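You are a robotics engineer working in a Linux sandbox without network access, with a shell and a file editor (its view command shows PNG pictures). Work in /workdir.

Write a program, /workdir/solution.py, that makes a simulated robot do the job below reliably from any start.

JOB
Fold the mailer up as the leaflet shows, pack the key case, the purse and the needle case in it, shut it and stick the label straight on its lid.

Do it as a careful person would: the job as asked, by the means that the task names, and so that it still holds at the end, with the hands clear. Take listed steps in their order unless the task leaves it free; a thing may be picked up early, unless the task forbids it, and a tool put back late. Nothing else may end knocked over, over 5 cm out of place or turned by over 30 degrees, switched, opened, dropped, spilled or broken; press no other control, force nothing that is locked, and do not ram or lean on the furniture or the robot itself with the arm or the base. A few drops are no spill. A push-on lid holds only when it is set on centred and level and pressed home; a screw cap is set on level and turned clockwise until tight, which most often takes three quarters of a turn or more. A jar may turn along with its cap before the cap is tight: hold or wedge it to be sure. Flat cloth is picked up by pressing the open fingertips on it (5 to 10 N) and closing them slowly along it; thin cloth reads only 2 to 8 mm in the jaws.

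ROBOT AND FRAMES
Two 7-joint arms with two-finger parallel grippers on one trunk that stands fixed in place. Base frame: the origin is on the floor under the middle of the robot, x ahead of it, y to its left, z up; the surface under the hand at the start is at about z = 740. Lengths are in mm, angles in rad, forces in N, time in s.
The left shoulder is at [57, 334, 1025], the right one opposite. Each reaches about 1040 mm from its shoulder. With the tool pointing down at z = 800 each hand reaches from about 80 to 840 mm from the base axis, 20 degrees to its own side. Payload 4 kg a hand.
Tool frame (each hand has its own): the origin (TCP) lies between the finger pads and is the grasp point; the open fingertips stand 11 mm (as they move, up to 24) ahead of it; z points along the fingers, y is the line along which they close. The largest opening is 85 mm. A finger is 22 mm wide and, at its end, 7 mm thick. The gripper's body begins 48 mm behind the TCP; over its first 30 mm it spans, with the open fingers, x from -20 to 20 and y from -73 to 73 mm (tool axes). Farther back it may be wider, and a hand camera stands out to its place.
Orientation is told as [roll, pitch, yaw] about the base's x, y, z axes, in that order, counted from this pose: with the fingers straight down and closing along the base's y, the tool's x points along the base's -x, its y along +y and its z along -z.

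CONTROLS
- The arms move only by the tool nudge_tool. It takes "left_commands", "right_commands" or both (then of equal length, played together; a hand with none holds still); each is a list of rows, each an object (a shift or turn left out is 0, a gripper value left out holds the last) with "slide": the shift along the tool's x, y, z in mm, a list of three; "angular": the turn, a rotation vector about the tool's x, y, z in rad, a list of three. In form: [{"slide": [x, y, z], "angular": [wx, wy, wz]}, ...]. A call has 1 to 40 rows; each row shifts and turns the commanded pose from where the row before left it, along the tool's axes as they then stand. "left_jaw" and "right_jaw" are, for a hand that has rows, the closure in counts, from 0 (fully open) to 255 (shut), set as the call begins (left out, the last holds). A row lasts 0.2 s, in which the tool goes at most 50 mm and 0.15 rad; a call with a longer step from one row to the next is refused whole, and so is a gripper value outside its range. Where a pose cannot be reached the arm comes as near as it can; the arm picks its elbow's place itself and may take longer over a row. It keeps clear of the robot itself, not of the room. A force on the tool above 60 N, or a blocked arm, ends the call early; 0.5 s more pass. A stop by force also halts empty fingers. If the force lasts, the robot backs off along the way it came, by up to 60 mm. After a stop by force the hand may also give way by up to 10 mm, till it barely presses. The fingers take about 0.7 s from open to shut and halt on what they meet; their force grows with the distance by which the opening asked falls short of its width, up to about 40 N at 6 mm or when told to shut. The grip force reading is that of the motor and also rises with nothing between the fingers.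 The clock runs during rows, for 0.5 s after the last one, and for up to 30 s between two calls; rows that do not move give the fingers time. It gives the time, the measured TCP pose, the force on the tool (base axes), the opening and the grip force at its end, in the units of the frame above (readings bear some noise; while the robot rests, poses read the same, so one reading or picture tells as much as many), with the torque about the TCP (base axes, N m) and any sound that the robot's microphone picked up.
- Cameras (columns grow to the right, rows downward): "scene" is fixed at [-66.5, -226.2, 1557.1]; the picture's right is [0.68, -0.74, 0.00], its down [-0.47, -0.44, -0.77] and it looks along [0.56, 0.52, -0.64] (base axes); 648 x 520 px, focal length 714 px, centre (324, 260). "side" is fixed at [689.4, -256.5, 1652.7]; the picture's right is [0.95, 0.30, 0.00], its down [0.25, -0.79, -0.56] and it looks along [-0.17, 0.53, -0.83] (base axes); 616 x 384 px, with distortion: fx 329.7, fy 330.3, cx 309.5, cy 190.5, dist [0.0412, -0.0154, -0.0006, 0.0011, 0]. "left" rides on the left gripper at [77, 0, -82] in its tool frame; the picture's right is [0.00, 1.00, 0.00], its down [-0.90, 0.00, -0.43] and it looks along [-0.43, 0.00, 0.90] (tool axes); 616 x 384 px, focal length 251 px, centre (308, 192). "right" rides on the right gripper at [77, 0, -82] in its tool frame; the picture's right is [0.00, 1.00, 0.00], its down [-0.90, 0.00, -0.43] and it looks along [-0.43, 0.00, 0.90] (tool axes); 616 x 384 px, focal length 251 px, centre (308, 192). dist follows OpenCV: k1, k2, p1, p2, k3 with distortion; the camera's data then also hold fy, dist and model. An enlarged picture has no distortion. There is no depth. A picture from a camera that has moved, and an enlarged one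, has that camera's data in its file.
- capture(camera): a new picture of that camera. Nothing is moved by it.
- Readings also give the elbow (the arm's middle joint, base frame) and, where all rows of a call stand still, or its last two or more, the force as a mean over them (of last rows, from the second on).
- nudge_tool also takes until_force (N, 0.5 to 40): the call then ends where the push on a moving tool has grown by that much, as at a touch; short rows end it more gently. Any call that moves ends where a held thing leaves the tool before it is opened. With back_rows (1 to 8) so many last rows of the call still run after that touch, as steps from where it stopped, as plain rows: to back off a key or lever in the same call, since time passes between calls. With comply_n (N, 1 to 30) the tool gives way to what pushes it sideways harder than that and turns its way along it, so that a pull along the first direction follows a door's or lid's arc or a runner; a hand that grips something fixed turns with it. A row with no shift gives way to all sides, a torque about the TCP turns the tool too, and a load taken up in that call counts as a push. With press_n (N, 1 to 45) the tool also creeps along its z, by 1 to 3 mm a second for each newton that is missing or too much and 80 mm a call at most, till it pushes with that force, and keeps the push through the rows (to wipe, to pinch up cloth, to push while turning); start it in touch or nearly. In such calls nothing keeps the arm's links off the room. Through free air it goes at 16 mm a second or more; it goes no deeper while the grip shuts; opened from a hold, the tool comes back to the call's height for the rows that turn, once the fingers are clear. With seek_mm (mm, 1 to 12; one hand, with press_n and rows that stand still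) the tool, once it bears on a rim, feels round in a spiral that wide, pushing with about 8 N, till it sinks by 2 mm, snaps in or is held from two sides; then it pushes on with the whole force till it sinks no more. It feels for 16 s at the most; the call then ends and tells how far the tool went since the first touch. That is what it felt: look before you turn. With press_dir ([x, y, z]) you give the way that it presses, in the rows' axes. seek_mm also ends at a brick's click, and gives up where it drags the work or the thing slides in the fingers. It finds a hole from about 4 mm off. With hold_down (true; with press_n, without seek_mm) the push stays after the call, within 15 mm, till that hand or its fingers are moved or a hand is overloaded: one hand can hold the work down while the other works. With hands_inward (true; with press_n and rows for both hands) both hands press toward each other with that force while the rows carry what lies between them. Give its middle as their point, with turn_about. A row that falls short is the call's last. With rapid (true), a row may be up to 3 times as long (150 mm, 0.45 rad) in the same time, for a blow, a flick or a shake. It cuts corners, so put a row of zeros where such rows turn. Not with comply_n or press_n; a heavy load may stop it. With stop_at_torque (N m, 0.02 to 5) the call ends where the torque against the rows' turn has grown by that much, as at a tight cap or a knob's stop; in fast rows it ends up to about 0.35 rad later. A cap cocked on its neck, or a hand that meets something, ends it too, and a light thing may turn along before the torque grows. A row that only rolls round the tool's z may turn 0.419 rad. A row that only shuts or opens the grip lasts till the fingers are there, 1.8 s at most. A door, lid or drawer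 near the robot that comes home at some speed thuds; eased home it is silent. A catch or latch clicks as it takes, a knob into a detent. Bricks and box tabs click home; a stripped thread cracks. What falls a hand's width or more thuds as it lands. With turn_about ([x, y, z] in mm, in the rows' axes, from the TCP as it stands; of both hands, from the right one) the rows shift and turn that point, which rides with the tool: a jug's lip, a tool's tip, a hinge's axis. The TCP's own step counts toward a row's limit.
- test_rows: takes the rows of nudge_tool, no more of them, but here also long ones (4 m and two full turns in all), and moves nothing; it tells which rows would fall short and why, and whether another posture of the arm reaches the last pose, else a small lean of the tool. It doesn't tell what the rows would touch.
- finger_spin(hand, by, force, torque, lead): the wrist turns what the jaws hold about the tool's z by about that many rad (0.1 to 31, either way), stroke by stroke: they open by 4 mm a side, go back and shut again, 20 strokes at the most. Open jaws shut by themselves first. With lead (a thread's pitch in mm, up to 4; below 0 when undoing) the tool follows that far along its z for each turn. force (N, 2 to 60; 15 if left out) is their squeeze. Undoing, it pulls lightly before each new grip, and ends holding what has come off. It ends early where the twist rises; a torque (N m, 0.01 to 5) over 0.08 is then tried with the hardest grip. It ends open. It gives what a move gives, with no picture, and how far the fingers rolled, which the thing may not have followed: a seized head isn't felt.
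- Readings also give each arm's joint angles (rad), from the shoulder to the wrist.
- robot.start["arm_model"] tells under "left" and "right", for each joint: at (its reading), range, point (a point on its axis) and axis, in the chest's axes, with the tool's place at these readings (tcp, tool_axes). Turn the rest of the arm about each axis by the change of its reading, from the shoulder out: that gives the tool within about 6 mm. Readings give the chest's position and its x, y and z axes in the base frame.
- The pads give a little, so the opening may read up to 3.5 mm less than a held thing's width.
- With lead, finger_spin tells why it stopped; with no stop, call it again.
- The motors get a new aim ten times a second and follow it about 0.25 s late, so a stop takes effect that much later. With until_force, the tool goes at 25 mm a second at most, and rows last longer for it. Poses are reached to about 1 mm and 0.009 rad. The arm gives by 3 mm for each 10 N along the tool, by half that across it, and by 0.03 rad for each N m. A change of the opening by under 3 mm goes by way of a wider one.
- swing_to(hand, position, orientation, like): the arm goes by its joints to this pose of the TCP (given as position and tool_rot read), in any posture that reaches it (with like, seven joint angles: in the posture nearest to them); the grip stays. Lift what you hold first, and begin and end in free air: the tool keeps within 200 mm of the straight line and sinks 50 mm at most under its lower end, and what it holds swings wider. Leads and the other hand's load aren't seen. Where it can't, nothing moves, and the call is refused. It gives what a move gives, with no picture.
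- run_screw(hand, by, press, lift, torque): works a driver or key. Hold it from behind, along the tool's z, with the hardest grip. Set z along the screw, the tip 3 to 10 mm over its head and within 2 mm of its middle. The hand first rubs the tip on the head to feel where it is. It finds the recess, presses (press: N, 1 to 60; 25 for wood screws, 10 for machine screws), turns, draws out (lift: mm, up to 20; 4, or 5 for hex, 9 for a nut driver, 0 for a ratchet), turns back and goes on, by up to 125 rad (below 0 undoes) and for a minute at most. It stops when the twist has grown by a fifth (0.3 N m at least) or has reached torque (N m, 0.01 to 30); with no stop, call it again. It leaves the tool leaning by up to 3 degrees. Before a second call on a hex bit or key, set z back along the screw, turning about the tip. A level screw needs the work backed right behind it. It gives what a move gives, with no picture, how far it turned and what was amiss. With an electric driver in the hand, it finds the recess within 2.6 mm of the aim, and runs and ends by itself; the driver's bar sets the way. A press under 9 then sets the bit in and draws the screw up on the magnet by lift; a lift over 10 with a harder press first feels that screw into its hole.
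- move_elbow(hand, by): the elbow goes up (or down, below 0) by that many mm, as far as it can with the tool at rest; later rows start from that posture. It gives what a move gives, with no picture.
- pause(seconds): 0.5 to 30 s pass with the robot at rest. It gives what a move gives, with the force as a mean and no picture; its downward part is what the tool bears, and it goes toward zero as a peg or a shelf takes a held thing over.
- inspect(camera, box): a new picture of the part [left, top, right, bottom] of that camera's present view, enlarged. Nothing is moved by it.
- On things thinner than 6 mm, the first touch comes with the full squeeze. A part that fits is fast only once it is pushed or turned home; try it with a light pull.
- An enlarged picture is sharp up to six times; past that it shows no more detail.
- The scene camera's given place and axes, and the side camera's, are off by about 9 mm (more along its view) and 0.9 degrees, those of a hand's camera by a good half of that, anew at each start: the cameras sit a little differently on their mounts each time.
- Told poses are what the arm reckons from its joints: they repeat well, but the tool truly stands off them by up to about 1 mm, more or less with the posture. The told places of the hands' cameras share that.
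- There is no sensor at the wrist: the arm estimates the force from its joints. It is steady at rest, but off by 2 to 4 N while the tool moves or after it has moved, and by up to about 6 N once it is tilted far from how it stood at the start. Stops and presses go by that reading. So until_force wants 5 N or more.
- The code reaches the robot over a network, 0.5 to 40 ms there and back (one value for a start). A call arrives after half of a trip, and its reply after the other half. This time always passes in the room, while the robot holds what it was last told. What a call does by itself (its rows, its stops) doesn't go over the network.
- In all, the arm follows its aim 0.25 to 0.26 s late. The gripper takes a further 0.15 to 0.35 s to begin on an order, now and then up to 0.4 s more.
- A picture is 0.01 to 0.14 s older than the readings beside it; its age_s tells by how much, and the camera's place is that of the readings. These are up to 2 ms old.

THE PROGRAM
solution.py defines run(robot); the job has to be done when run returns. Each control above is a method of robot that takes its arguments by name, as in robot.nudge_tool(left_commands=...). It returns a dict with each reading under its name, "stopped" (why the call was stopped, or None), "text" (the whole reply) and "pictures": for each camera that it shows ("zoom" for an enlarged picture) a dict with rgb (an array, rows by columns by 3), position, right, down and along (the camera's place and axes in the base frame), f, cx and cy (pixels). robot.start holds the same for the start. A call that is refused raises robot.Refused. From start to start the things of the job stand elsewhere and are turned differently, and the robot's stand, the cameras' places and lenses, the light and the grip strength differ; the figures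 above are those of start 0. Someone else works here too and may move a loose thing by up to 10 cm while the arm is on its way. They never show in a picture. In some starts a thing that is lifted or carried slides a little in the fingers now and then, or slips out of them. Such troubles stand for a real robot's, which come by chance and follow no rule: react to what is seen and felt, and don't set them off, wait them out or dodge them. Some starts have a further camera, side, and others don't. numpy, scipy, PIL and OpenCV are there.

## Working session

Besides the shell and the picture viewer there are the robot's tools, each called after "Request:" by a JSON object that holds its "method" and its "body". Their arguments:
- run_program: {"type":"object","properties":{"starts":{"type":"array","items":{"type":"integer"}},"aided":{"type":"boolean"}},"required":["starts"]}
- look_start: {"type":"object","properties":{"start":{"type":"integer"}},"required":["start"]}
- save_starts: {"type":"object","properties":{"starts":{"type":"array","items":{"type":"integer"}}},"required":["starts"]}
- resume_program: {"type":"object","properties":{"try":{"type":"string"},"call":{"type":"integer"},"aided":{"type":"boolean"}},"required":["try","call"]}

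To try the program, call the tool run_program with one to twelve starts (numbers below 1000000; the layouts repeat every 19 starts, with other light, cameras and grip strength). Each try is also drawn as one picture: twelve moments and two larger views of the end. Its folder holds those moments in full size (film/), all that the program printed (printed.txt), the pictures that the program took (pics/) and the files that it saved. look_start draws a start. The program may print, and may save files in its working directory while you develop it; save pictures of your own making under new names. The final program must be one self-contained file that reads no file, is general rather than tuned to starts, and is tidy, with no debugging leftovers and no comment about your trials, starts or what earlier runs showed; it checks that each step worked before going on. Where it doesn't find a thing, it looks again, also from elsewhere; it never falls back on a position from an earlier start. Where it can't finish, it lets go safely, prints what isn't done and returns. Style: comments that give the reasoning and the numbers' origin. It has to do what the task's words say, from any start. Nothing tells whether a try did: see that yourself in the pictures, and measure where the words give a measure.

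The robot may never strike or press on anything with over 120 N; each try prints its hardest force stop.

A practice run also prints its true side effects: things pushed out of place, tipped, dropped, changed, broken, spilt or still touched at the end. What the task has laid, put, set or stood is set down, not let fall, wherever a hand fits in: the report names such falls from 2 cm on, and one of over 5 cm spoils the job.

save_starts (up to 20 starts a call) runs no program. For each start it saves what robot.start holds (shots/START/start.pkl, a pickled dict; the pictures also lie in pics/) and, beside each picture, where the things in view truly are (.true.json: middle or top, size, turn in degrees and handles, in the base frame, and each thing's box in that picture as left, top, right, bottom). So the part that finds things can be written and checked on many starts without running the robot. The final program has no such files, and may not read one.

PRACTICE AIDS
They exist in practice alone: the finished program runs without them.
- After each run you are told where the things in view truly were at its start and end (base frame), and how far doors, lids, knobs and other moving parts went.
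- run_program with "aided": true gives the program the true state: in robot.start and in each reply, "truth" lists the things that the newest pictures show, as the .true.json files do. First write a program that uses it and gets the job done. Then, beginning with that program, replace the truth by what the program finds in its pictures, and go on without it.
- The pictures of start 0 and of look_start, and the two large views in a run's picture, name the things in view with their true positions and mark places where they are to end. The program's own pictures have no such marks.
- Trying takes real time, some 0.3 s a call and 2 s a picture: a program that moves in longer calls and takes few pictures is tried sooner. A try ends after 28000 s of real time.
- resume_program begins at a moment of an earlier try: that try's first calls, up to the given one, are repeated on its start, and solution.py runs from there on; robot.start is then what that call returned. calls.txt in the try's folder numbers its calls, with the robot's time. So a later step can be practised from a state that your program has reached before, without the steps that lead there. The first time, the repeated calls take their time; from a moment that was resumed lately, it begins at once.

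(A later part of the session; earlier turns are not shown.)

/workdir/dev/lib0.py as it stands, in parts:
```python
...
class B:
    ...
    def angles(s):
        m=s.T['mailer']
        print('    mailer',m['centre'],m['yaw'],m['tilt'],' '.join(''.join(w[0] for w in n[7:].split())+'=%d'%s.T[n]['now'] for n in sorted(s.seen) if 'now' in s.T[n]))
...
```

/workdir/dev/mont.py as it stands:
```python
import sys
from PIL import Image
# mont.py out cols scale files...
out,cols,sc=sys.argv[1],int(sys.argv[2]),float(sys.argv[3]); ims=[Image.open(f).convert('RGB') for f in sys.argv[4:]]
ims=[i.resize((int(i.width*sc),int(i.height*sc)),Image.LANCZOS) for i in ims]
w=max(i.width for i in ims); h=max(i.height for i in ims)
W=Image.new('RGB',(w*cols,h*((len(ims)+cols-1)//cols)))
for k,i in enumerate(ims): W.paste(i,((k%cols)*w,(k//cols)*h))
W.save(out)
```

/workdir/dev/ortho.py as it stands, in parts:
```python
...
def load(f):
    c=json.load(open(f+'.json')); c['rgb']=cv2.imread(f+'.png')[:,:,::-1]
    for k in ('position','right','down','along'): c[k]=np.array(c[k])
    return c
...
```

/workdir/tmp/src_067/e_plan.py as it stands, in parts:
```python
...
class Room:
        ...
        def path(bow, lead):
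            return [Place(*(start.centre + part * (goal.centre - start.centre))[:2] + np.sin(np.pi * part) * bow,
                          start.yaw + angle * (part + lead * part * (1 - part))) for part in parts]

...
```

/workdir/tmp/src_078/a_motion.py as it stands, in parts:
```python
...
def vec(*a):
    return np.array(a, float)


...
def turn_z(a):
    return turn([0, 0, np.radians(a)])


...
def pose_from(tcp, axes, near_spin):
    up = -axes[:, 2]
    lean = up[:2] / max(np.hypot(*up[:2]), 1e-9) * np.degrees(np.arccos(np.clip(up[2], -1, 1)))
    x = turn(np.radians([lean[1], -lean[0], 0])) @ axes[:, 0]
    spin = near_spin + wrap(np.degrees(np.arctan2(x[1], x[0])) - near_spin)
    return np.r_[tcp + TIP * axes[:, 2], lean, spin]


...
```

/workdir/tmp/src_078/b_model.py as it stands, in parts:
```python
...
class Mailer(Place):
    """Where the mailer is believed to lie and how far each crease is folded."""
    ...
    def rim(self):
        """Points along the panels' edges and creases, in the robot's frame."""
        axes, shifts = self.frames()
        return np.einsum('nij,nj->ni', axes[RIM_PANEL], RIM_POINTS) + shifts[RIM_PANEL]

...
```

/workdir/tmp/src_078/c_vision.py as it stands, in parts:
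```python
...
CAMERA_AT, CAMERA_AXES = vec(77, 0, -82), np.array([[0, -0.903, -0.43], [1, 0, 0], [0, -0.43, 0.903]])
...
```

View /workdir/tmp/m.png

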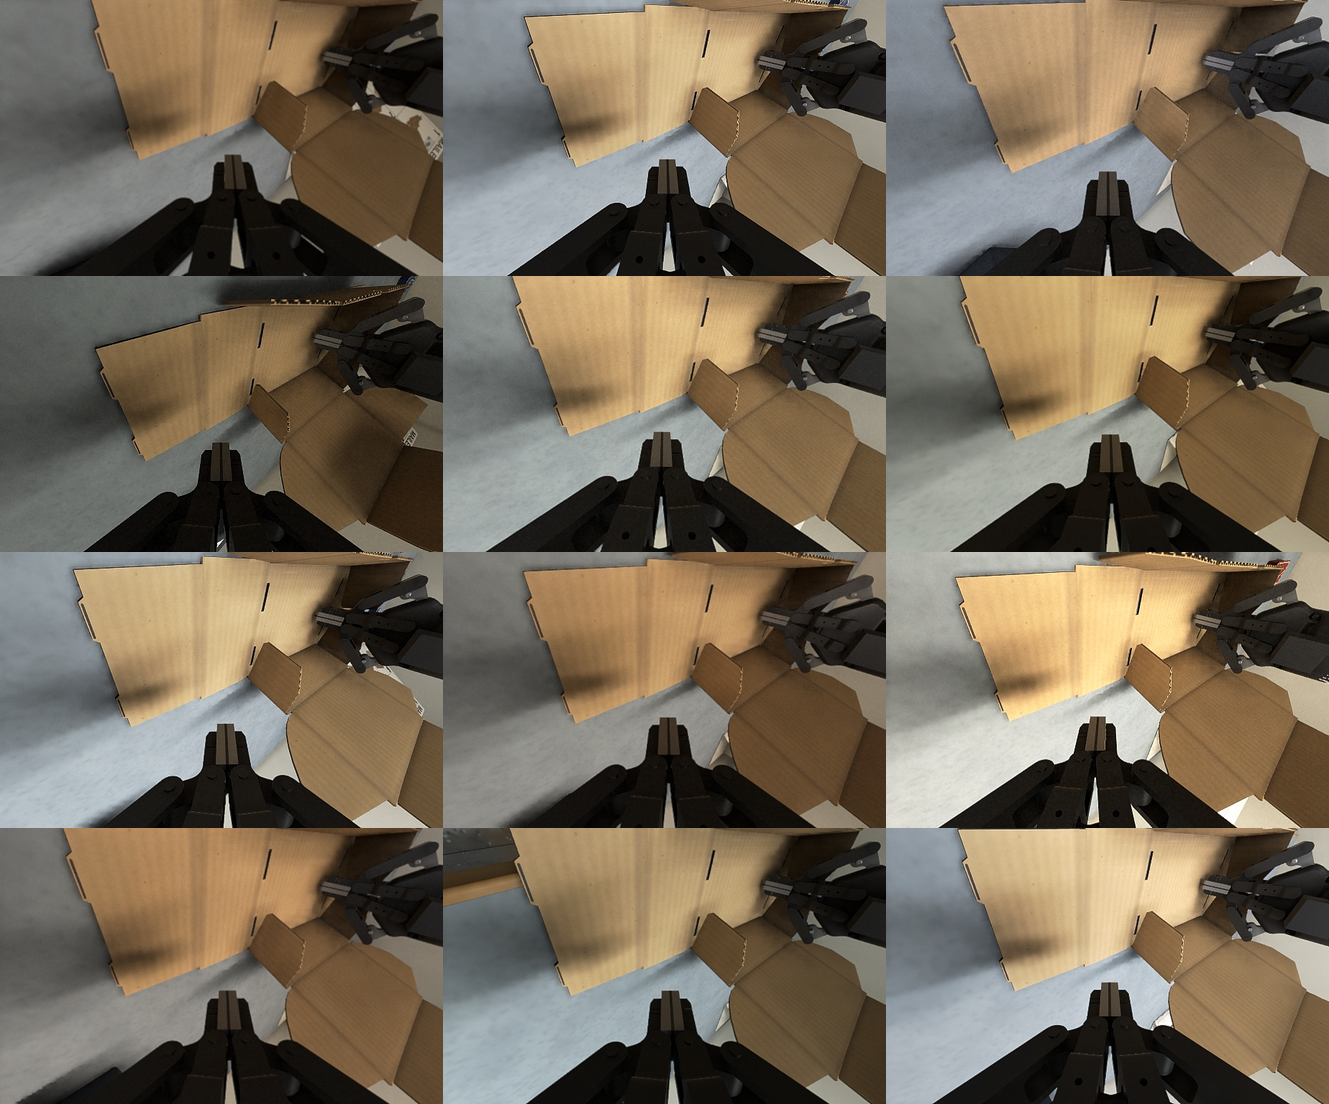

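View /workdir/tmp/m2.png

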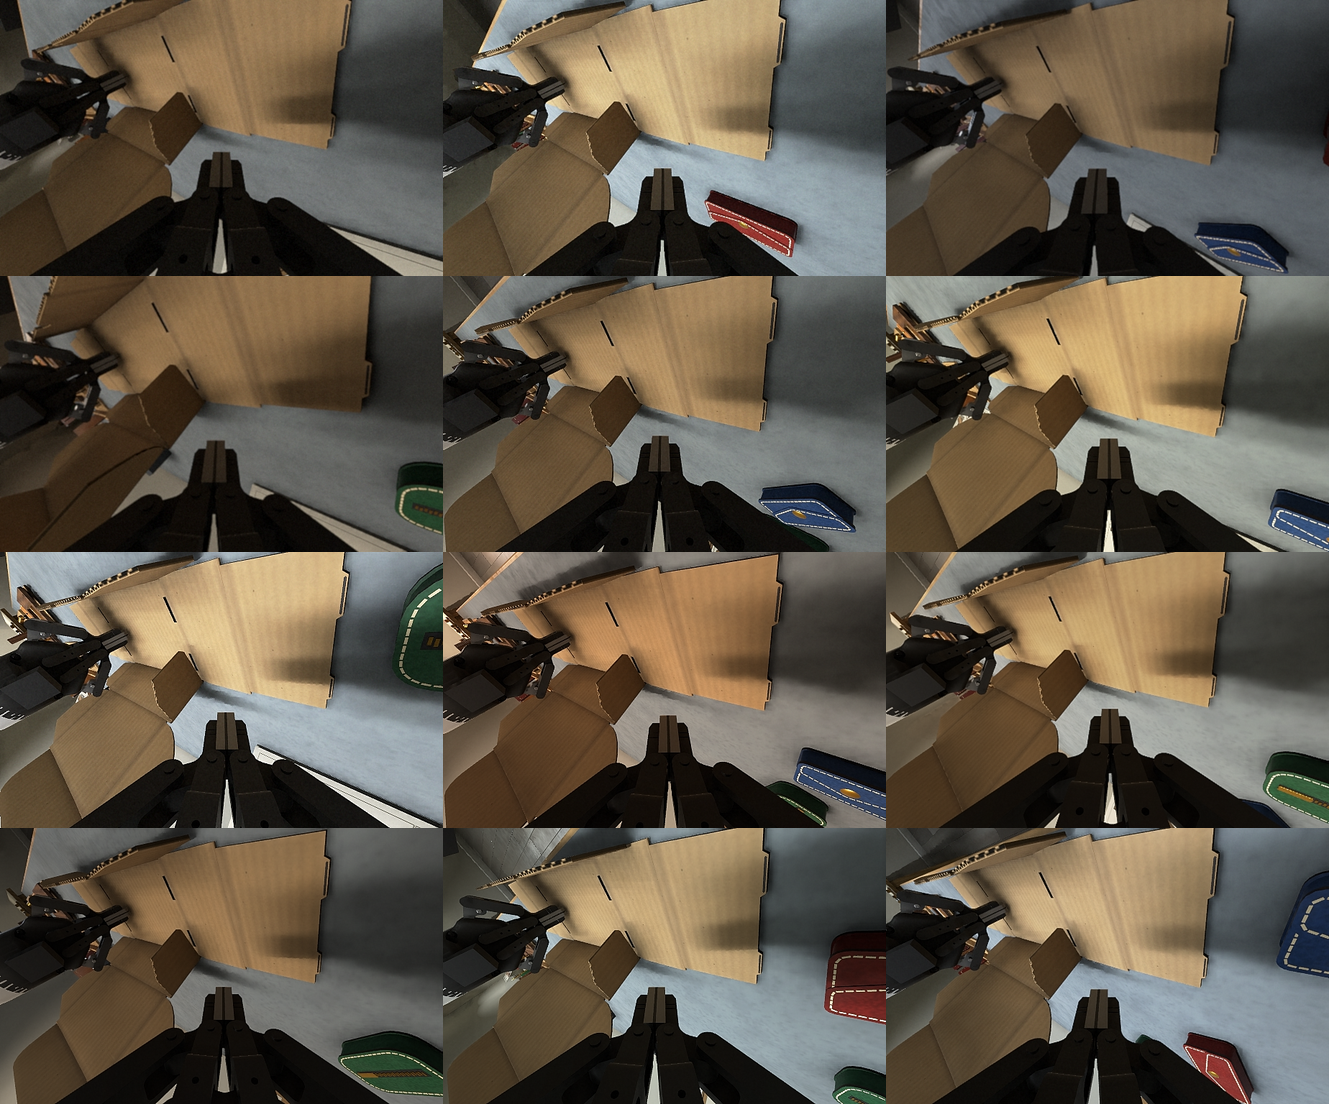

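```bash
cd /workdir; G=""; for s in 100 101 102 103 104 105 106 107 108 109 110 111; do L=($(ls runs/078_start$s/pics/*_right.png)); n=$(basename ${L[5]} | cut -c1-3); P=($(ls runs/078_start$s/pics/*_left.png | awk -F/ -v n=$n '{if (substr($NF,1,3)+0<n+0) print}')); G="$G ${P[-3]}"; done; python dev/mont.py tmp/m2.png 3 0.72 $G
python - <<'E'
import re
for s in range(100,112):
    L=[l.split() for l in open(f'/workdir/runs/078_start{s}/calls.txt') if l[0].isdigit()]
    T=[(int(l[0]),float(l[1]),l[3]) for l in L]
    # the second 8.5 s pause = back wall
    k=[i for i in range(1,len(T)) if T[i][2]=='pause' and 8.3<T[i][1]-T[i-1][1]<8.8]
    j=[i for i in range(1,len(T)) if T[i][2]=='pause' and 7.3<T[i][1]-T[i-1][1]<7.8][0]
    i=[a for a in k if a<j][-1]
    print(s,' '.join('%s%.1f'%({'nudge_tool':'','pause':'p','capture':'c','move_elbow':'e','swing_to':'S'}[T[a][2]],T[a][1]-T[a-1][1]) for a in range(i-4,j+1)))
E
```

```text
100 1.3 2.5 2.3 3.3 p8.6 3.3 1.5 p1.0 c0.0 1.6 2.1 2.7 2.5 1.3 1.2 1.2 1.3 e2.8 1.8 0.8 1.1 1.3 e3.1 1.3 e2.0 2.3 1.3 3.3 3.9 p7.6
101 1.3 2.7 2.0 3.4 p8.5 2.5 2.3 p1.0 c0.0 1.5 2.1 2.6 1.9 0.8 1.0 1.2 e2.4 1.5 e2.4 1.1 1.5 2.3 1.7 1.7 e1.7 3.0 1.3 3.3 3.9 p7.5
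102 1.3 3.1 2.1 3.3 p8.5 2.6 2.2 p1.0 c0.0 1.6 1.5 2.6 2.5 1.5 1.1 1.1 1.5 e3.1 1.1 0.8 2.2 e2.7 1.0 1.3 e3.0 2.4 1.3 3.3 3.9 p7.5
103 1.4 2.4 2.1 3.4 p8.5 2.5 1.6 p1.0 c0.0 1.6 2.0 2.7 2.5 1.7 1.1 1.2 1.6 e2.9 1.3 1.2 0.7 1.3 e2.5 2.1 e2.3 2.5 1.3 2.6 3.9 p7.5
104 1.3 2.5 2.3 3.3 p8.5 3.4 1.5 p1.0 c0.0 1.6 1.4 2.7 2.5 1.0 1.1 1.8 e2.7 1.5 e2.4 1.3 1.0 1.1 e3.2 1.0 1.1 e2.3 2.5 1.3 2.5 4.7 p7.5
105 1.4 2.5 2.1 3.3 p8.5 2.6 1.6 p1.0 c0.0 1.6 1.4 2.0 1.7 0.8 1.1 1.7 e2.5 1.5 e2.4 1.3 0.8 1.0 1.3 1.6 e2.7 2.3 1.4 2.5 4.0 p7.5
106 1.3 2.6 2.1 3.3 p8.5 2.5 1.5 p1.0 c0.1 1.5 1.5 2.6 1.8 2.2 1.5 1.5 1.7 e1.6 1.1 0.8 1.2 1.3 1.7 e2.8 2.4 1.4 3.2 3.9 p7.5
107 1.3 2.4 2.1 3.4 p8.5 2.5 1.5 p1.0 c0.0 1.6 1.5 2.6 1.9 0.8 1.8 1.0 e2.7 1.5 e2.5 1.2 0.8 1.1 1.2 1.6 e3.3 2.4 1.3 3.3 3.9 p7.5
108 1.3 2.4 2.1 3.1 p8.5 2.6 1.5 p1.0 c0.0 1.5 1.3 2.6 2.6 1.9 0.8 1.1 1.5 e2.7 1.3 0.7 1.1 1.3 e2.6 1.4 e2.5 2.3 1.3 3.2 3.9 p7.5
109 1.4 2.5 2.1 3.3 p8.6 2.7 2.3 p1.0 c0.0 1.3 0.9 1.3 2.1 1.8 1.5 1.4 1.2 e2.7 1.1 e2.0 1.2 0.8 1.2 1.3 1.6 e3.1 2.3 1.4 2.5 4.7 p7.5
110 1.3 2.7 2.1 3.4 p8.5 3.3 1.6 p1.0 c0.0 1.6 1.6 1.2 2.1 1.7 1.9 1.2 0.8 1.6 e2.7 1.1 1.0 1.0 1.3 1.7 e2.9 2.4 1.4 3.3 3.9 p7.5
111 1.3 2.6 2.1 3.3 p8.5 2.6 1.7 p1.0 c0.0 1.6 1.4 2.7 1.7 1.6 1.0 1.1 e2.6 1.3 e2.4 1.2 0.8 1.5 1.3 1.3 e3.0 2.4 1.3 3.3 3.9 p7.5
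```

View /workdir/tmp/m2.png

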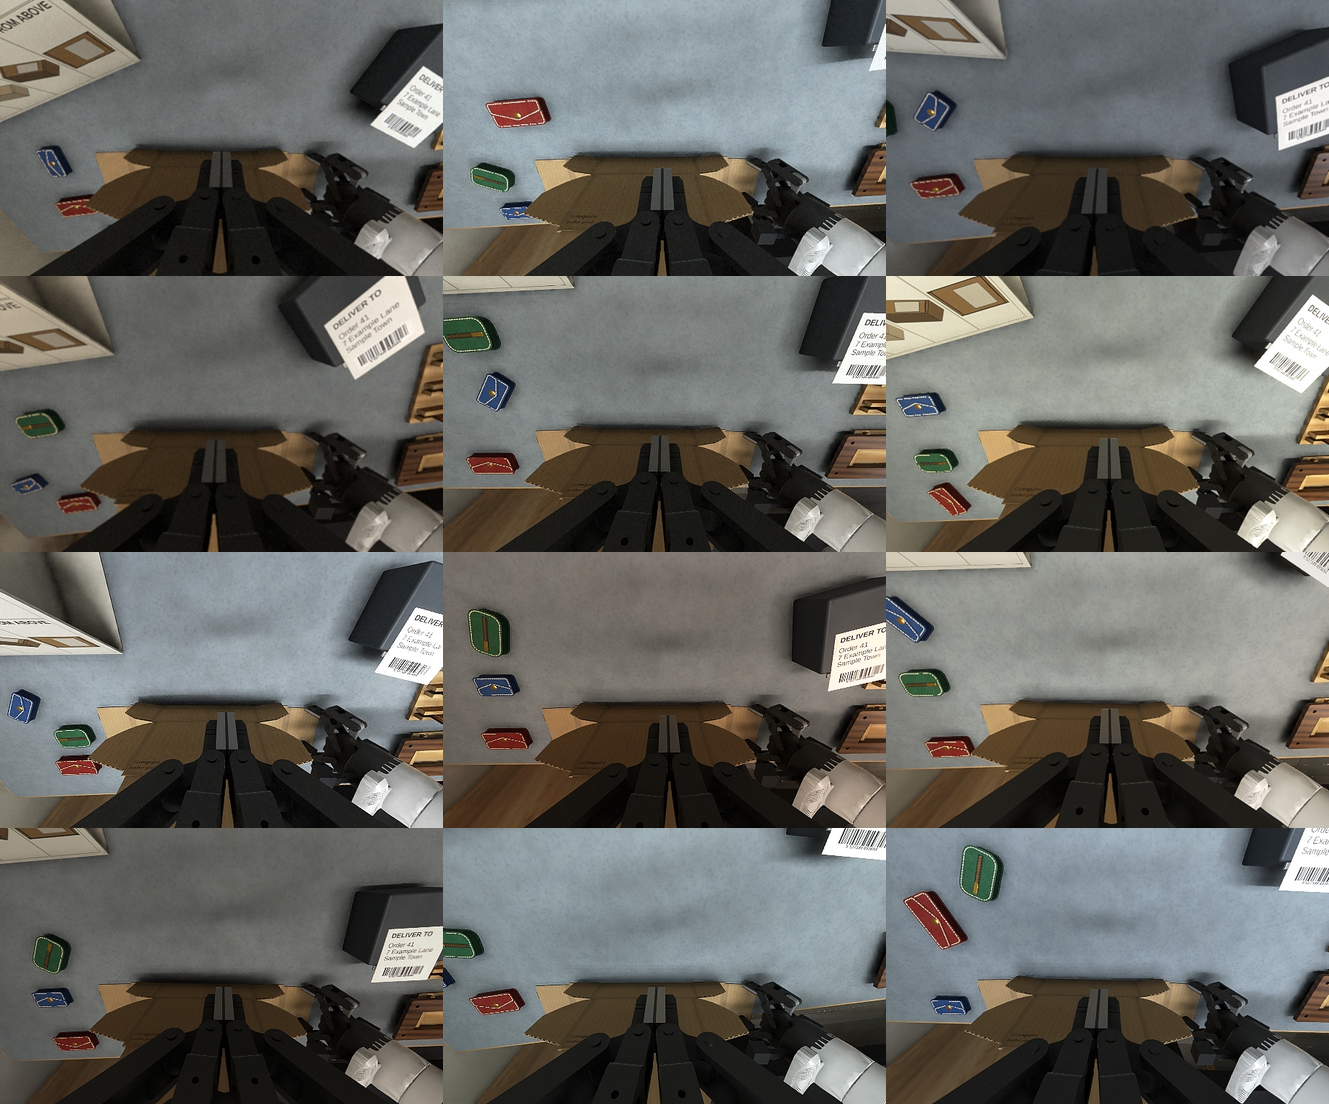

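```bash
cd /workdir; python - <<'E'
from PIL import Image
a=[Image.open(f'runs/078_start103/film/{n}.png').convert('RGB') for n in ('07_322s','08_403s')]
print(a[0].size)
W=Image.new('RGB',(1400,800))
for k,i in enumerate(a): W.paste(i.crop((150,60,430,380)).resize((700,800),Image.LANCZOS),(700*k,0))
W.save('tmp/m.png')
E
```

```text
(640, 400)
```

View /workdir/tmp/m.png

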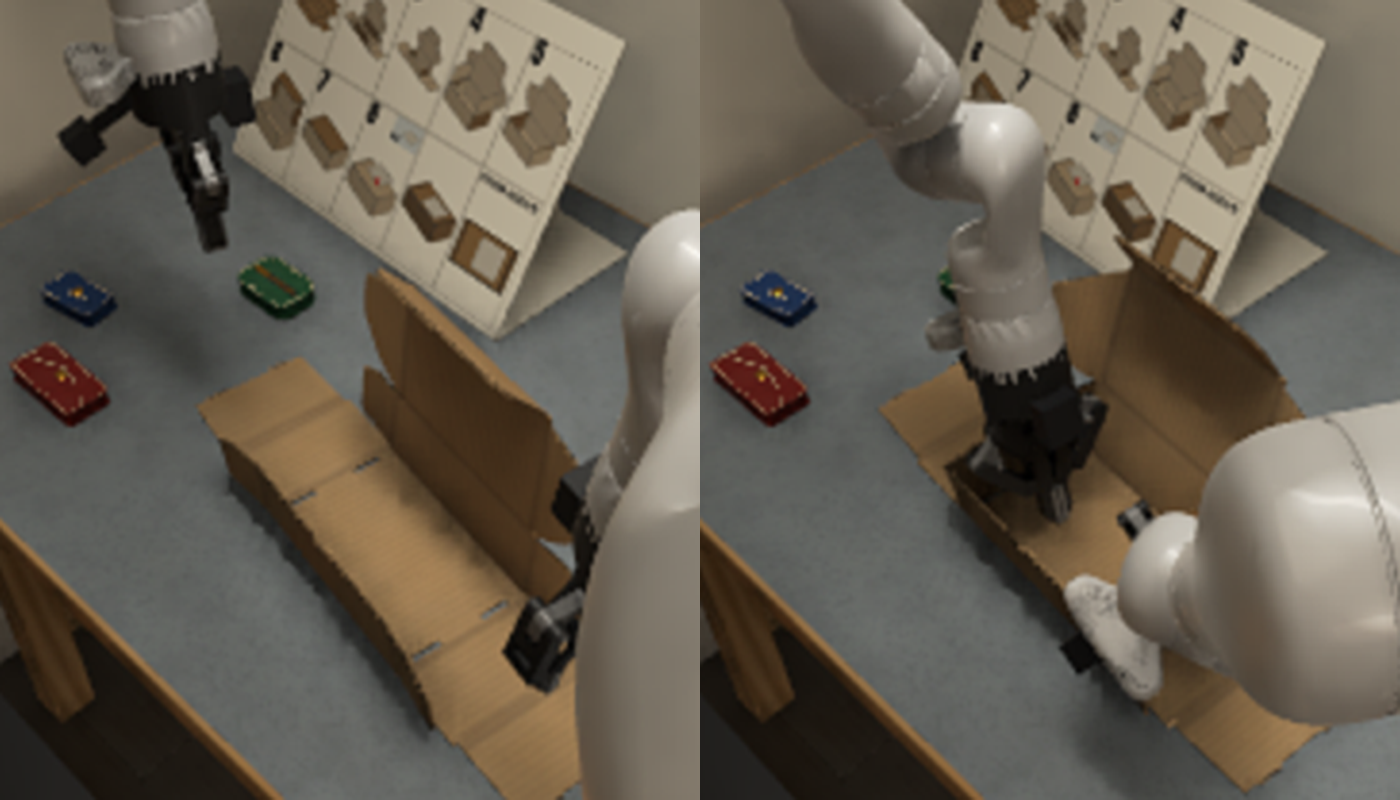

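```bash
cd /workdir; cat runs/078_start103/pics/000_scene.json; cat runs/078_start103/pics/199_left.json; cat > tmp/ov.py <<'E'
import sys; sys.path.insert(0,'/workdir/dev')
from lib import *
R='runs/078_start103/'
c=json.load(open(R+'pics/000_scene.json'))
A=np.array([c[k] for k in ('right','down','along')]).T
def px(P):
    l=(P-np.array(c['position']))@A; p=np.array([c['cx'],c['cy']])+c['f']*l[:,:2]/l[:,2:]
    s=400/520; return p*s+[(640-648*s)/2,0]
# believed place from the camera pose of picture 199 (hand at 30,180,230, spin 90)
k=json.load(open(R+'pics/199_left.json')); ax=np.array([k[a] for a in ('right','down','along')]).T@CAMERA_AXES.T
tcp=np.array(k['position'])-ax@CAMERA_AT; p=pose_from(tcp,ax,0); print(p)
yaw=p[5]-90; cen=p[:2]-(turn_z(yaw)@vec(30,180,0))[:2]; print(cen,yaw)
ims=[]
for f,ang in (('06_224s',dict(front=84)),('07_322s',dict(front=84,back=85,lid=2,flap=10)),('08_403s',dict(front=84,back=85,lid=2,flap=10))):
    im=cv2.imread(R+'film/'+f+'.png'); S=3; im=cv2.resize(im,None,fx=S,fy=S,interpolation=cv2.INTER_CUBIC)
    m=Mailer(*cen,yaw); m.angles.update(ang)
    for q in px(m.rim()): cv2.circle(im,tuple(np.int32(q*S)),1,(0,255,0),-1)
    ims.append(im[100*S:390*S,190*S:400*S])
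cv2.imwrite('tmp/m.png',np.hstack(ims))
E
python tmp/ov.py
```

```text
{"position": [14.1, -172.7, 1609.9], "right": [0.7043, -0.7099, 0.0], "down": [-0.4985, -0.4945, -0.712], "along": [0.5055, 0.5015, -0.7022], "f": 676.5, "cx": 324.0, "cy": 260.0, "age_s": 0.061}{"position": [710.0, 232.6, 1076.7], "right": [-0.1929, -0.9812, -0.0021], "down": [-0.8851, 0.173, 0.4321], "along": [-0.4236, 0.0852, -0.9018], "f": 250.8, "cx": 308.0, "cy": 192.0, "age_s": 0.027}[634.2 247.7 970.9   0.   -0.  -11.1]
[463.4 311.9] -101.1176114959514
```

View /workdir/tmp/m.png

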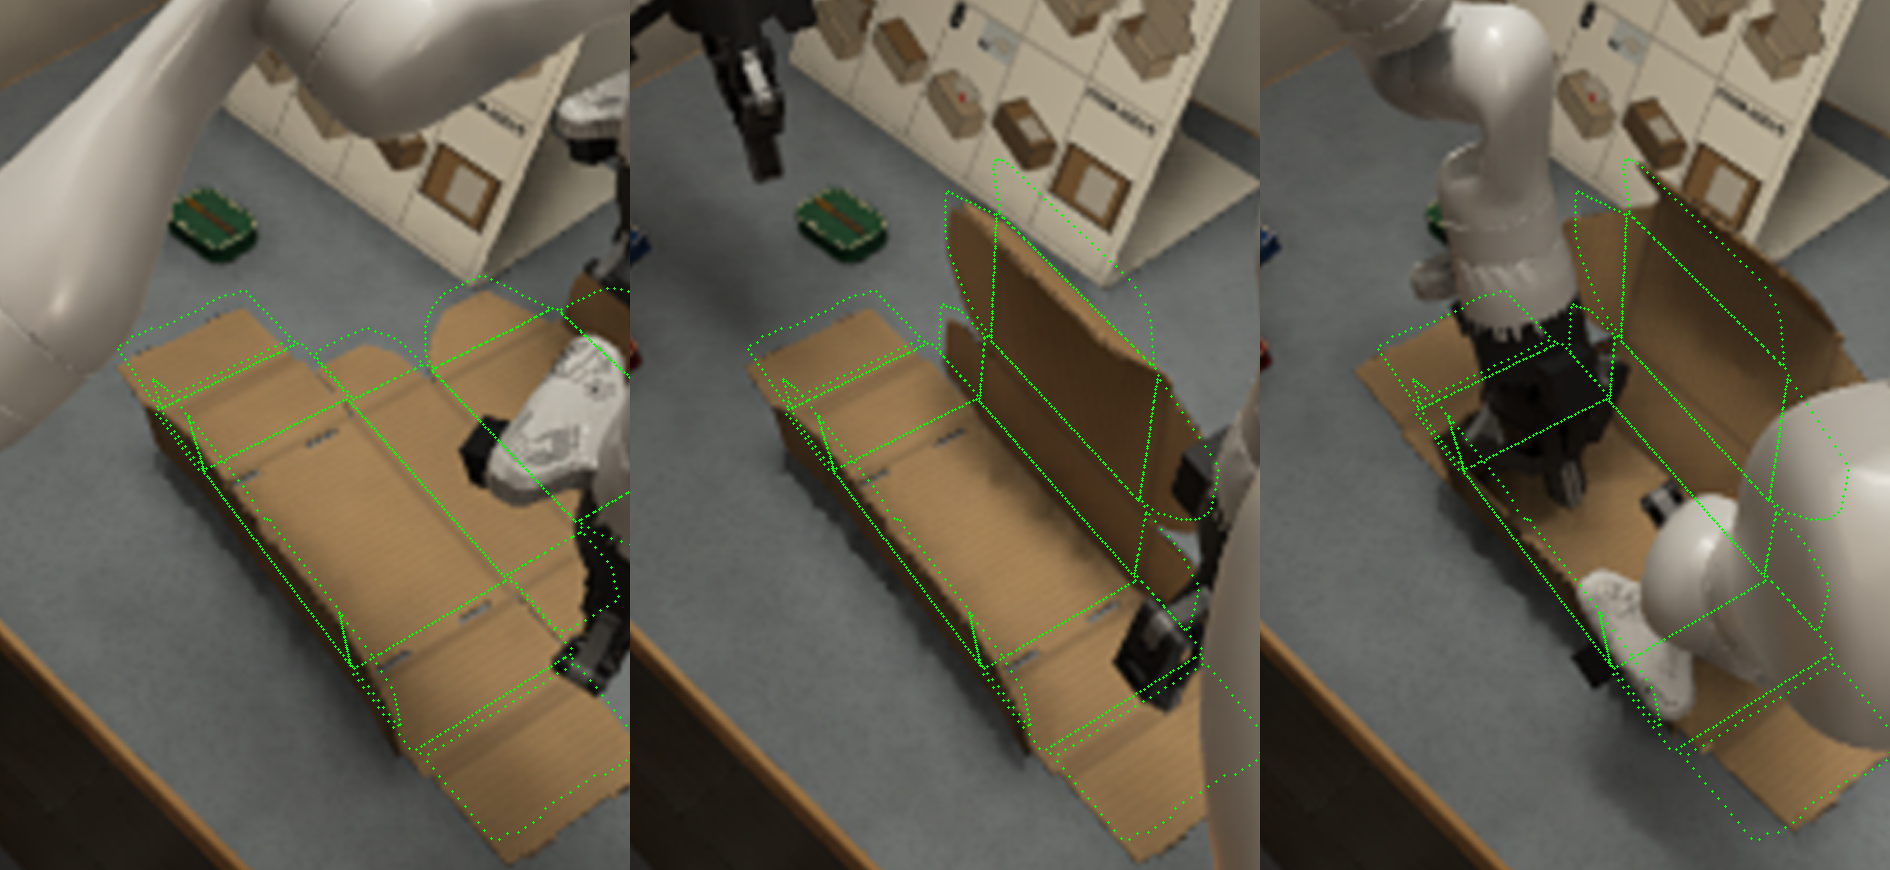

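```bash
cd /workdir; G=""; for s in 100 101 102 103 104 105 106 107 108 109 110 111; do L=($(ls runs/078_start$s/pics/*_right.png)); n=$(basename ${L[5]} | cut -c1-3); P=($(ls runs/078_start$s/pics/*_left.png | awk -F/ -v n=$n '{if (substr($NF,1,3)+0<n+0) print}')); G="$G ${P[-4]}"; done; python dev/mont.py tmp/m2.png 3 0.72 $G; grep -h "raise_lid measure\|back_wall measure" runs/076_*/log.txt runs/07[0-5]_*/log.txt | grep "back=" | cut -c1-150 | head -60; sed -n 128,152p runs/078_start103/calls.txt | tr '\n' ';'
```

```text
#130 t217 raise_lid measure at [467 312] -91 err [-0.1  2.7] 0.4 back=46(55) lid=2(1) flap=10(10) | q0.55 <<< BAD
#143 t249 back_wall measure at [466 313] -90 err [-0.4  1.1] -0.2 back=85(84) lid=2(1) flap=10(10) | rbe 0(-7) q0.23 
#156 t278 raise_lid measure at [469 293] -95 err [ 1.3 -0.2] 0.6 back=53(54) lid=3(1) flap=9(10) | q0.50 
#170 t309 back_wall measure at [468 294] -94 err [-1.7 -1.2] 0.0 back=82(84) lid=3(1) flap=9(10) | rbe 0(-8) q0.20 
#166 t279 raise_lid measure at [478 299] -96 err [ 0.4 -2.8] 0.2 back=52(53) lid=2(1) flap=9(10) | q0.55 
#181 t312 back_wall measure at [477 299] -95 err [ 0.1 -0.1] -0.0 back=86(86) lid=2(1) flap=9(9) | rbe 0(-10) q0.18 
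#147 t247 raise_lid measure at [479 321] -100 err [-0.5  0.9] 0.5 back=54(54) lid=2(1) flap=-1(11) | q0.49 <<< BAD
#163 t280 back_wall measure at [479 322] -100 err [ 0.9 -1.4] 0.9 back=84(84) lid=2(1) flap=-1(11) | rbe 0(-7) q0.26 <<< BAD
#169 t302 raise_lid measure at [481 319] -99 err [ 0.9 -0.2] 0.2 back=53(54) lid=2(1) flap=9(10) | q0.36 
#184 t340 back_wall measure at [480 320] -99 err [ 1.3 -0.8] 0.2 back=85(84) lid=2(1) flap=9(10) | rbe 0(-8) q0.15 
#113 t201 raise_lid measure at [441 357] -106 err [ 2.3 -2.4] 0.7 back=51(54) lid=5(1) flap=6(11) | q0.51 
#127 t233 back_wall measure at [441 357] -105 err [-1.3 -2.9] 0.3 back=82(85) lid=5(1) flap=6(11) | rbe 0(-10) q0.26 
#127 t217 raise_lid measure at [468 349] -90 err [-1.3  0.7] 0.4 back=53(55) lid=-1(1) flap=7(12) | q0.60 
#141 t248 back_wall measure at [468 349] -90 err [-1.8  1.3] -0.3 back=86(nan) lid=-1(1) flap=7(11) | rbe 0(-9) q0.19 
#139 t237 raise_lid measure at [455 262] -90 err [0.5 9.7] 0.2 back=57(54) lid=-0(1) flap=2(10) | q0.33 <<< BAD
#153 t269 back_wall measure at [454 263] -89 err [ 1.5 -0. ] 0.3 back=84(81) lid=-2(1) flap=2(10) | q0.28 <<< BAD
#151 t264 raise_lid measure at [466 285] -95 err [ 2.4 -5.7] 0.1 back=52(54) lid=1(1) flap=8(10) | q0.50 <<< BAD
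#165 t295 back_wall measure at [465 285] -95 err [ 0.  -3.7] 0.2 back=87(86) lid=0(1) flap=8(10) | rbe 0(-12) q0.13 
#109 t196 raise_lid measure at [465 292] -91 err [ 0.3 -0.6] 0.3 back=53(54) lid=3(1) flap=8(10) | q0.44 
#123 t229 back_wall measure at [464 292] -90 err [-1.5 -0.7] -0.2 back=85(85) lid=2(1) flap=8(10) | rbe 0(-9) q0.21 
#177 t285 raise_lid measure at [440 321] -106 err [-1.1  2. ] 0.2 back=51(54) lid=6(1) flap=7(10) | q0.50 
#191 t316 back_wall measure at [439 322] -106 err [-0.4  0.3] 0.6 back=84(84) lid=4(1) flap=7(10) | rbe 0(-8) q0.23 
#155 t269 raise_lid measure at [469 290] -93 err [-0.   2.9] 0.2 back=51(54) lid=6(1) flap=7(10) | q0.50 
#169 t303 back_wall measure at [469 290] -93 err [-0.   0.5] 0.8 back=83(84) lid=5(1) flap=7(10) | rbe 0(-6) q0.26 
#107 t189 raise_lid measure at [460 263] -90 err [ 0.4 -2.2] 0.1 back=51(54) lid=2(1) flap=12(10) | q0.48 
#120 t220 back_wall measure at [460 263] -90 err [-0.1  2.6] -0.1 back=83(85) lid=3(1) flap=12(10) | rbe 0(-10) q0.16 
#132 t227 raise_lid measure at [461 353] -94 err [-0.1  1.8] -0.1 back=51(54) lid=5(1) flap=10(10) | q0.41 
#146 t259 back_wall measure at [460 353] -94 err [-1.7  2. ] 0.7 back=84(nan) lid=4(1) flap=10(10) | rbe 0(-7) q0.20 
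#149 t250 raise_lid measure at [470 293] -94 err [ 1.6 -1.2] 0.3 back=49(54) lid=4(1) flap=12(10) | rfe -13(-1) q0.33 
#163 t283 back_wall measure at [470 294] -94 err [-0.1 -1.9] 0.9 back=81(84) lid=5(1) flap=12(10) | rfe -13(-1) rbe 0(-9) q0.23 
#159 t273 raise_lid measure at [458 340] -97 err [-1.5 -0.1] 0.2 back=51(53) lid=3(1) flap=9(9) | q0.34 
#173 t305 back_wall measure at [457 341] -97 err [-1.1 -1.4] 0.7 back=83(nan) lid=3(1) flap=9(9) | rbe 0(-10) q0.16 
#152 t257 raise_lid measure at [466 308] -102 err [-0.2  1.6] 0.6 back=52(52) lid=1(1) flap=10(9) | q0.54 
#166 t290 back_wall measure at [465 309] -101 err [-1.7  0.2] 0.6 back=82(84) lid=1(1) flap=10(9) | rbe 0(-7) q0.23 
#133 t227 raise_lid measure at [467 264] -91 err [-1.   0.9] 0.7 back=52(54) lid=4(1) flap=10(10) | q0.43 
#147 t258 back_wall measure at [466 264] -91 err [-1.1 -1.4] 1.1 back=84(85) lid=4(1) flap=10(10) | rbe 0(-9) q0.18 
#138 t234 raise_lid measure at [469 282] -96 err [ 2.  -1.8] 0.2 back=50(54) lid=7(1) flap=-1(10) | q0.36 <<< BAD
#152 t266 back_wall measure at [468 282] -96 err [ 1.  -2.1] 0.7 back=85(86) lid=5(1) flap=-1(10) | rbe 0(-11) q0.15 <<< BAD
#156 t262 raise_lid measure at [463 293] -93 err [1.8 0.3] 0.8 back=51(54) lid=6(1) flap=10(11) | q0.50 
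#170 t294 back_wall measure at [463 293] -93 err [-0.4 -2.1] 0.4 back=80(84) lid=6(1) flap=10(10) | rbe 0(-8) q0.18 
#157 t262 raise_lid measure at [464 290] -94 err [0.2 3.8] -0.1 back=53(53) lid=1(1) flap=9(9) | q0.56 
#170 t292 back_wall measure at [463 291] -94 err [-0.1  1.3] -0.1 back=85(84) lid=2(1) flap=9(9) | rbe 0(-8) q0.18 
#145 t249 raise_lid measure at [476 293] -96 err [ 2.6 -2.2] 0.2 back=52(54) lid=1(1) flap=9(10) | rfe -13(-1) q0.54 
#159 t281 back_wall measure at [475 294] -95 err [ 0.5 -1.8] -0.0 back=85(85) lid=3(1) flap=9(10) | rfe -13(-1) rbe 0(-10) q0.19 
#112 t192 raise_lid measure at [446 351] -106 err [0.7 0.5] 0.1 back=53(53) lid=-0(1) flap=11(10) | q0.54 
#126 t224 back_wall measure at [445 352] -105 err [-0.5 -0.7] -0.1 back=85(85) lid=-2(1) flap=11(10) | rbe 0(-9) q0.16 
#129 t227 raise_lid measure at [462 355] -95 err [2.1 2.2] 0.2 back=50(54) lid=7(1) flap=10(11) | q0.37 
#143 t258 back_wall measure at [461 355] -95 err [-1.3  2.7] 0.6 back=83(nan) lid=7(1) flap=10(11) | rbe 0(-7) q0.22 
#150 t251 raise_lid measure at [469 293] -94 err [ 0.7 -0.1] 0.3 back=51(52) lid=5(4) flap=-1(8) | q0.41 <<< BAD
#164 t282 back_wall measure at [469 293] -94 err [-0.7 -2.2] 0.7 back=86(86) lid=6(4) flap=-1(8) | rbe 0(-9) q0.19 <<< BAD
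#132 t224 raise_lid measure at [461 265] -90 err [-0.2  0.9] 0.6 back=52(54) lid=4(1) flap=10(10) | q0.42 
#146 t257 back_wall measure at [460 265] -90 err [-1.3 -1.1] 0.8 back=85(85) lid=4(1) flap=10(10) | rbe 0(-9) q0.18 
#139 t234 raise_lid measure at [468 281] -95 err [ 2.6 -2.3] 0.4 back=44(53) lid=2(1) flap=10(10) | q0.47 <<< BAD
#152 t264 back_wall measure at [467 282] -95 err [ 1.8 -1.2] 0.9 back=83(85) lid=3(1) flap=10(9) | rbe 0(-10) q0.18 
#157 t263 raise_lid measure at [471 295] -93 err [ 1.7 -3.1] 0.1 back=46(54) lid=2(1) flap=10(9) | q0.42 
#171 t293 back_wall measure at [470 295] -93 err [-0.6 -2.6] 0.4 back=83(86) lid=2(1) flap=10(9) | rbe 0(-11) q0.15 
#149 t246 raise_lid measure at [480 320] -100 err [-1.6  7.8] 0.1 back=50(55) lid=2(1) flap=10(12) | q0.38 <<< BAD
#167 t285 back_wall measure at [481 322] -99 err [-2.4 -0.6] 0.2 back=80(82) lid=2(1) flap=10(12) | q0.27 
#165 t275 raise_lid measure at [484 317] -100 err [2.4 0.2] 0.3 back=52(52) lid=4(1) flap=10(9) | rfe -12(-1) q-0.01 
#182 t313 back_wall measure at [483 317] -100 err [ 2.1 -0.8] 1.1 back=81(84) lid=4(1) flap=10(9) | rfe -12(-1) rbe 0(-8) q0.25 
128 212.7 s nudge_tool;129 214.6 s nudge_tool;130 215.9 s nudge_tool;131 218.0 s nudge_tool;132 219.9 s nudge_tool;133 220.7 s nudge_tool;134 221.8 s nudge_tool;135 223.2 s move_elbow;136 224.3 s nudge_tool;137 226.2 s move_elbow;138 227.5 s nudge_tool;139 230.0 s move_elbow;140 232.4 s nudge_tool;141 233.7 s nudge_tool;142 241.4 s nudge_tool;143 247.9 s pause;144 250.4 s nudge_tool;145 252.8 s nudge_tool;146 255.1 s nudge_tool;147 257.0 s nudge_tool;148 259.1 s nudge_tool;149 260.4 s nudge_tool;150 261.4 s pause;151 261.4 s capture;152 263.8 s nudge_tool;
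```

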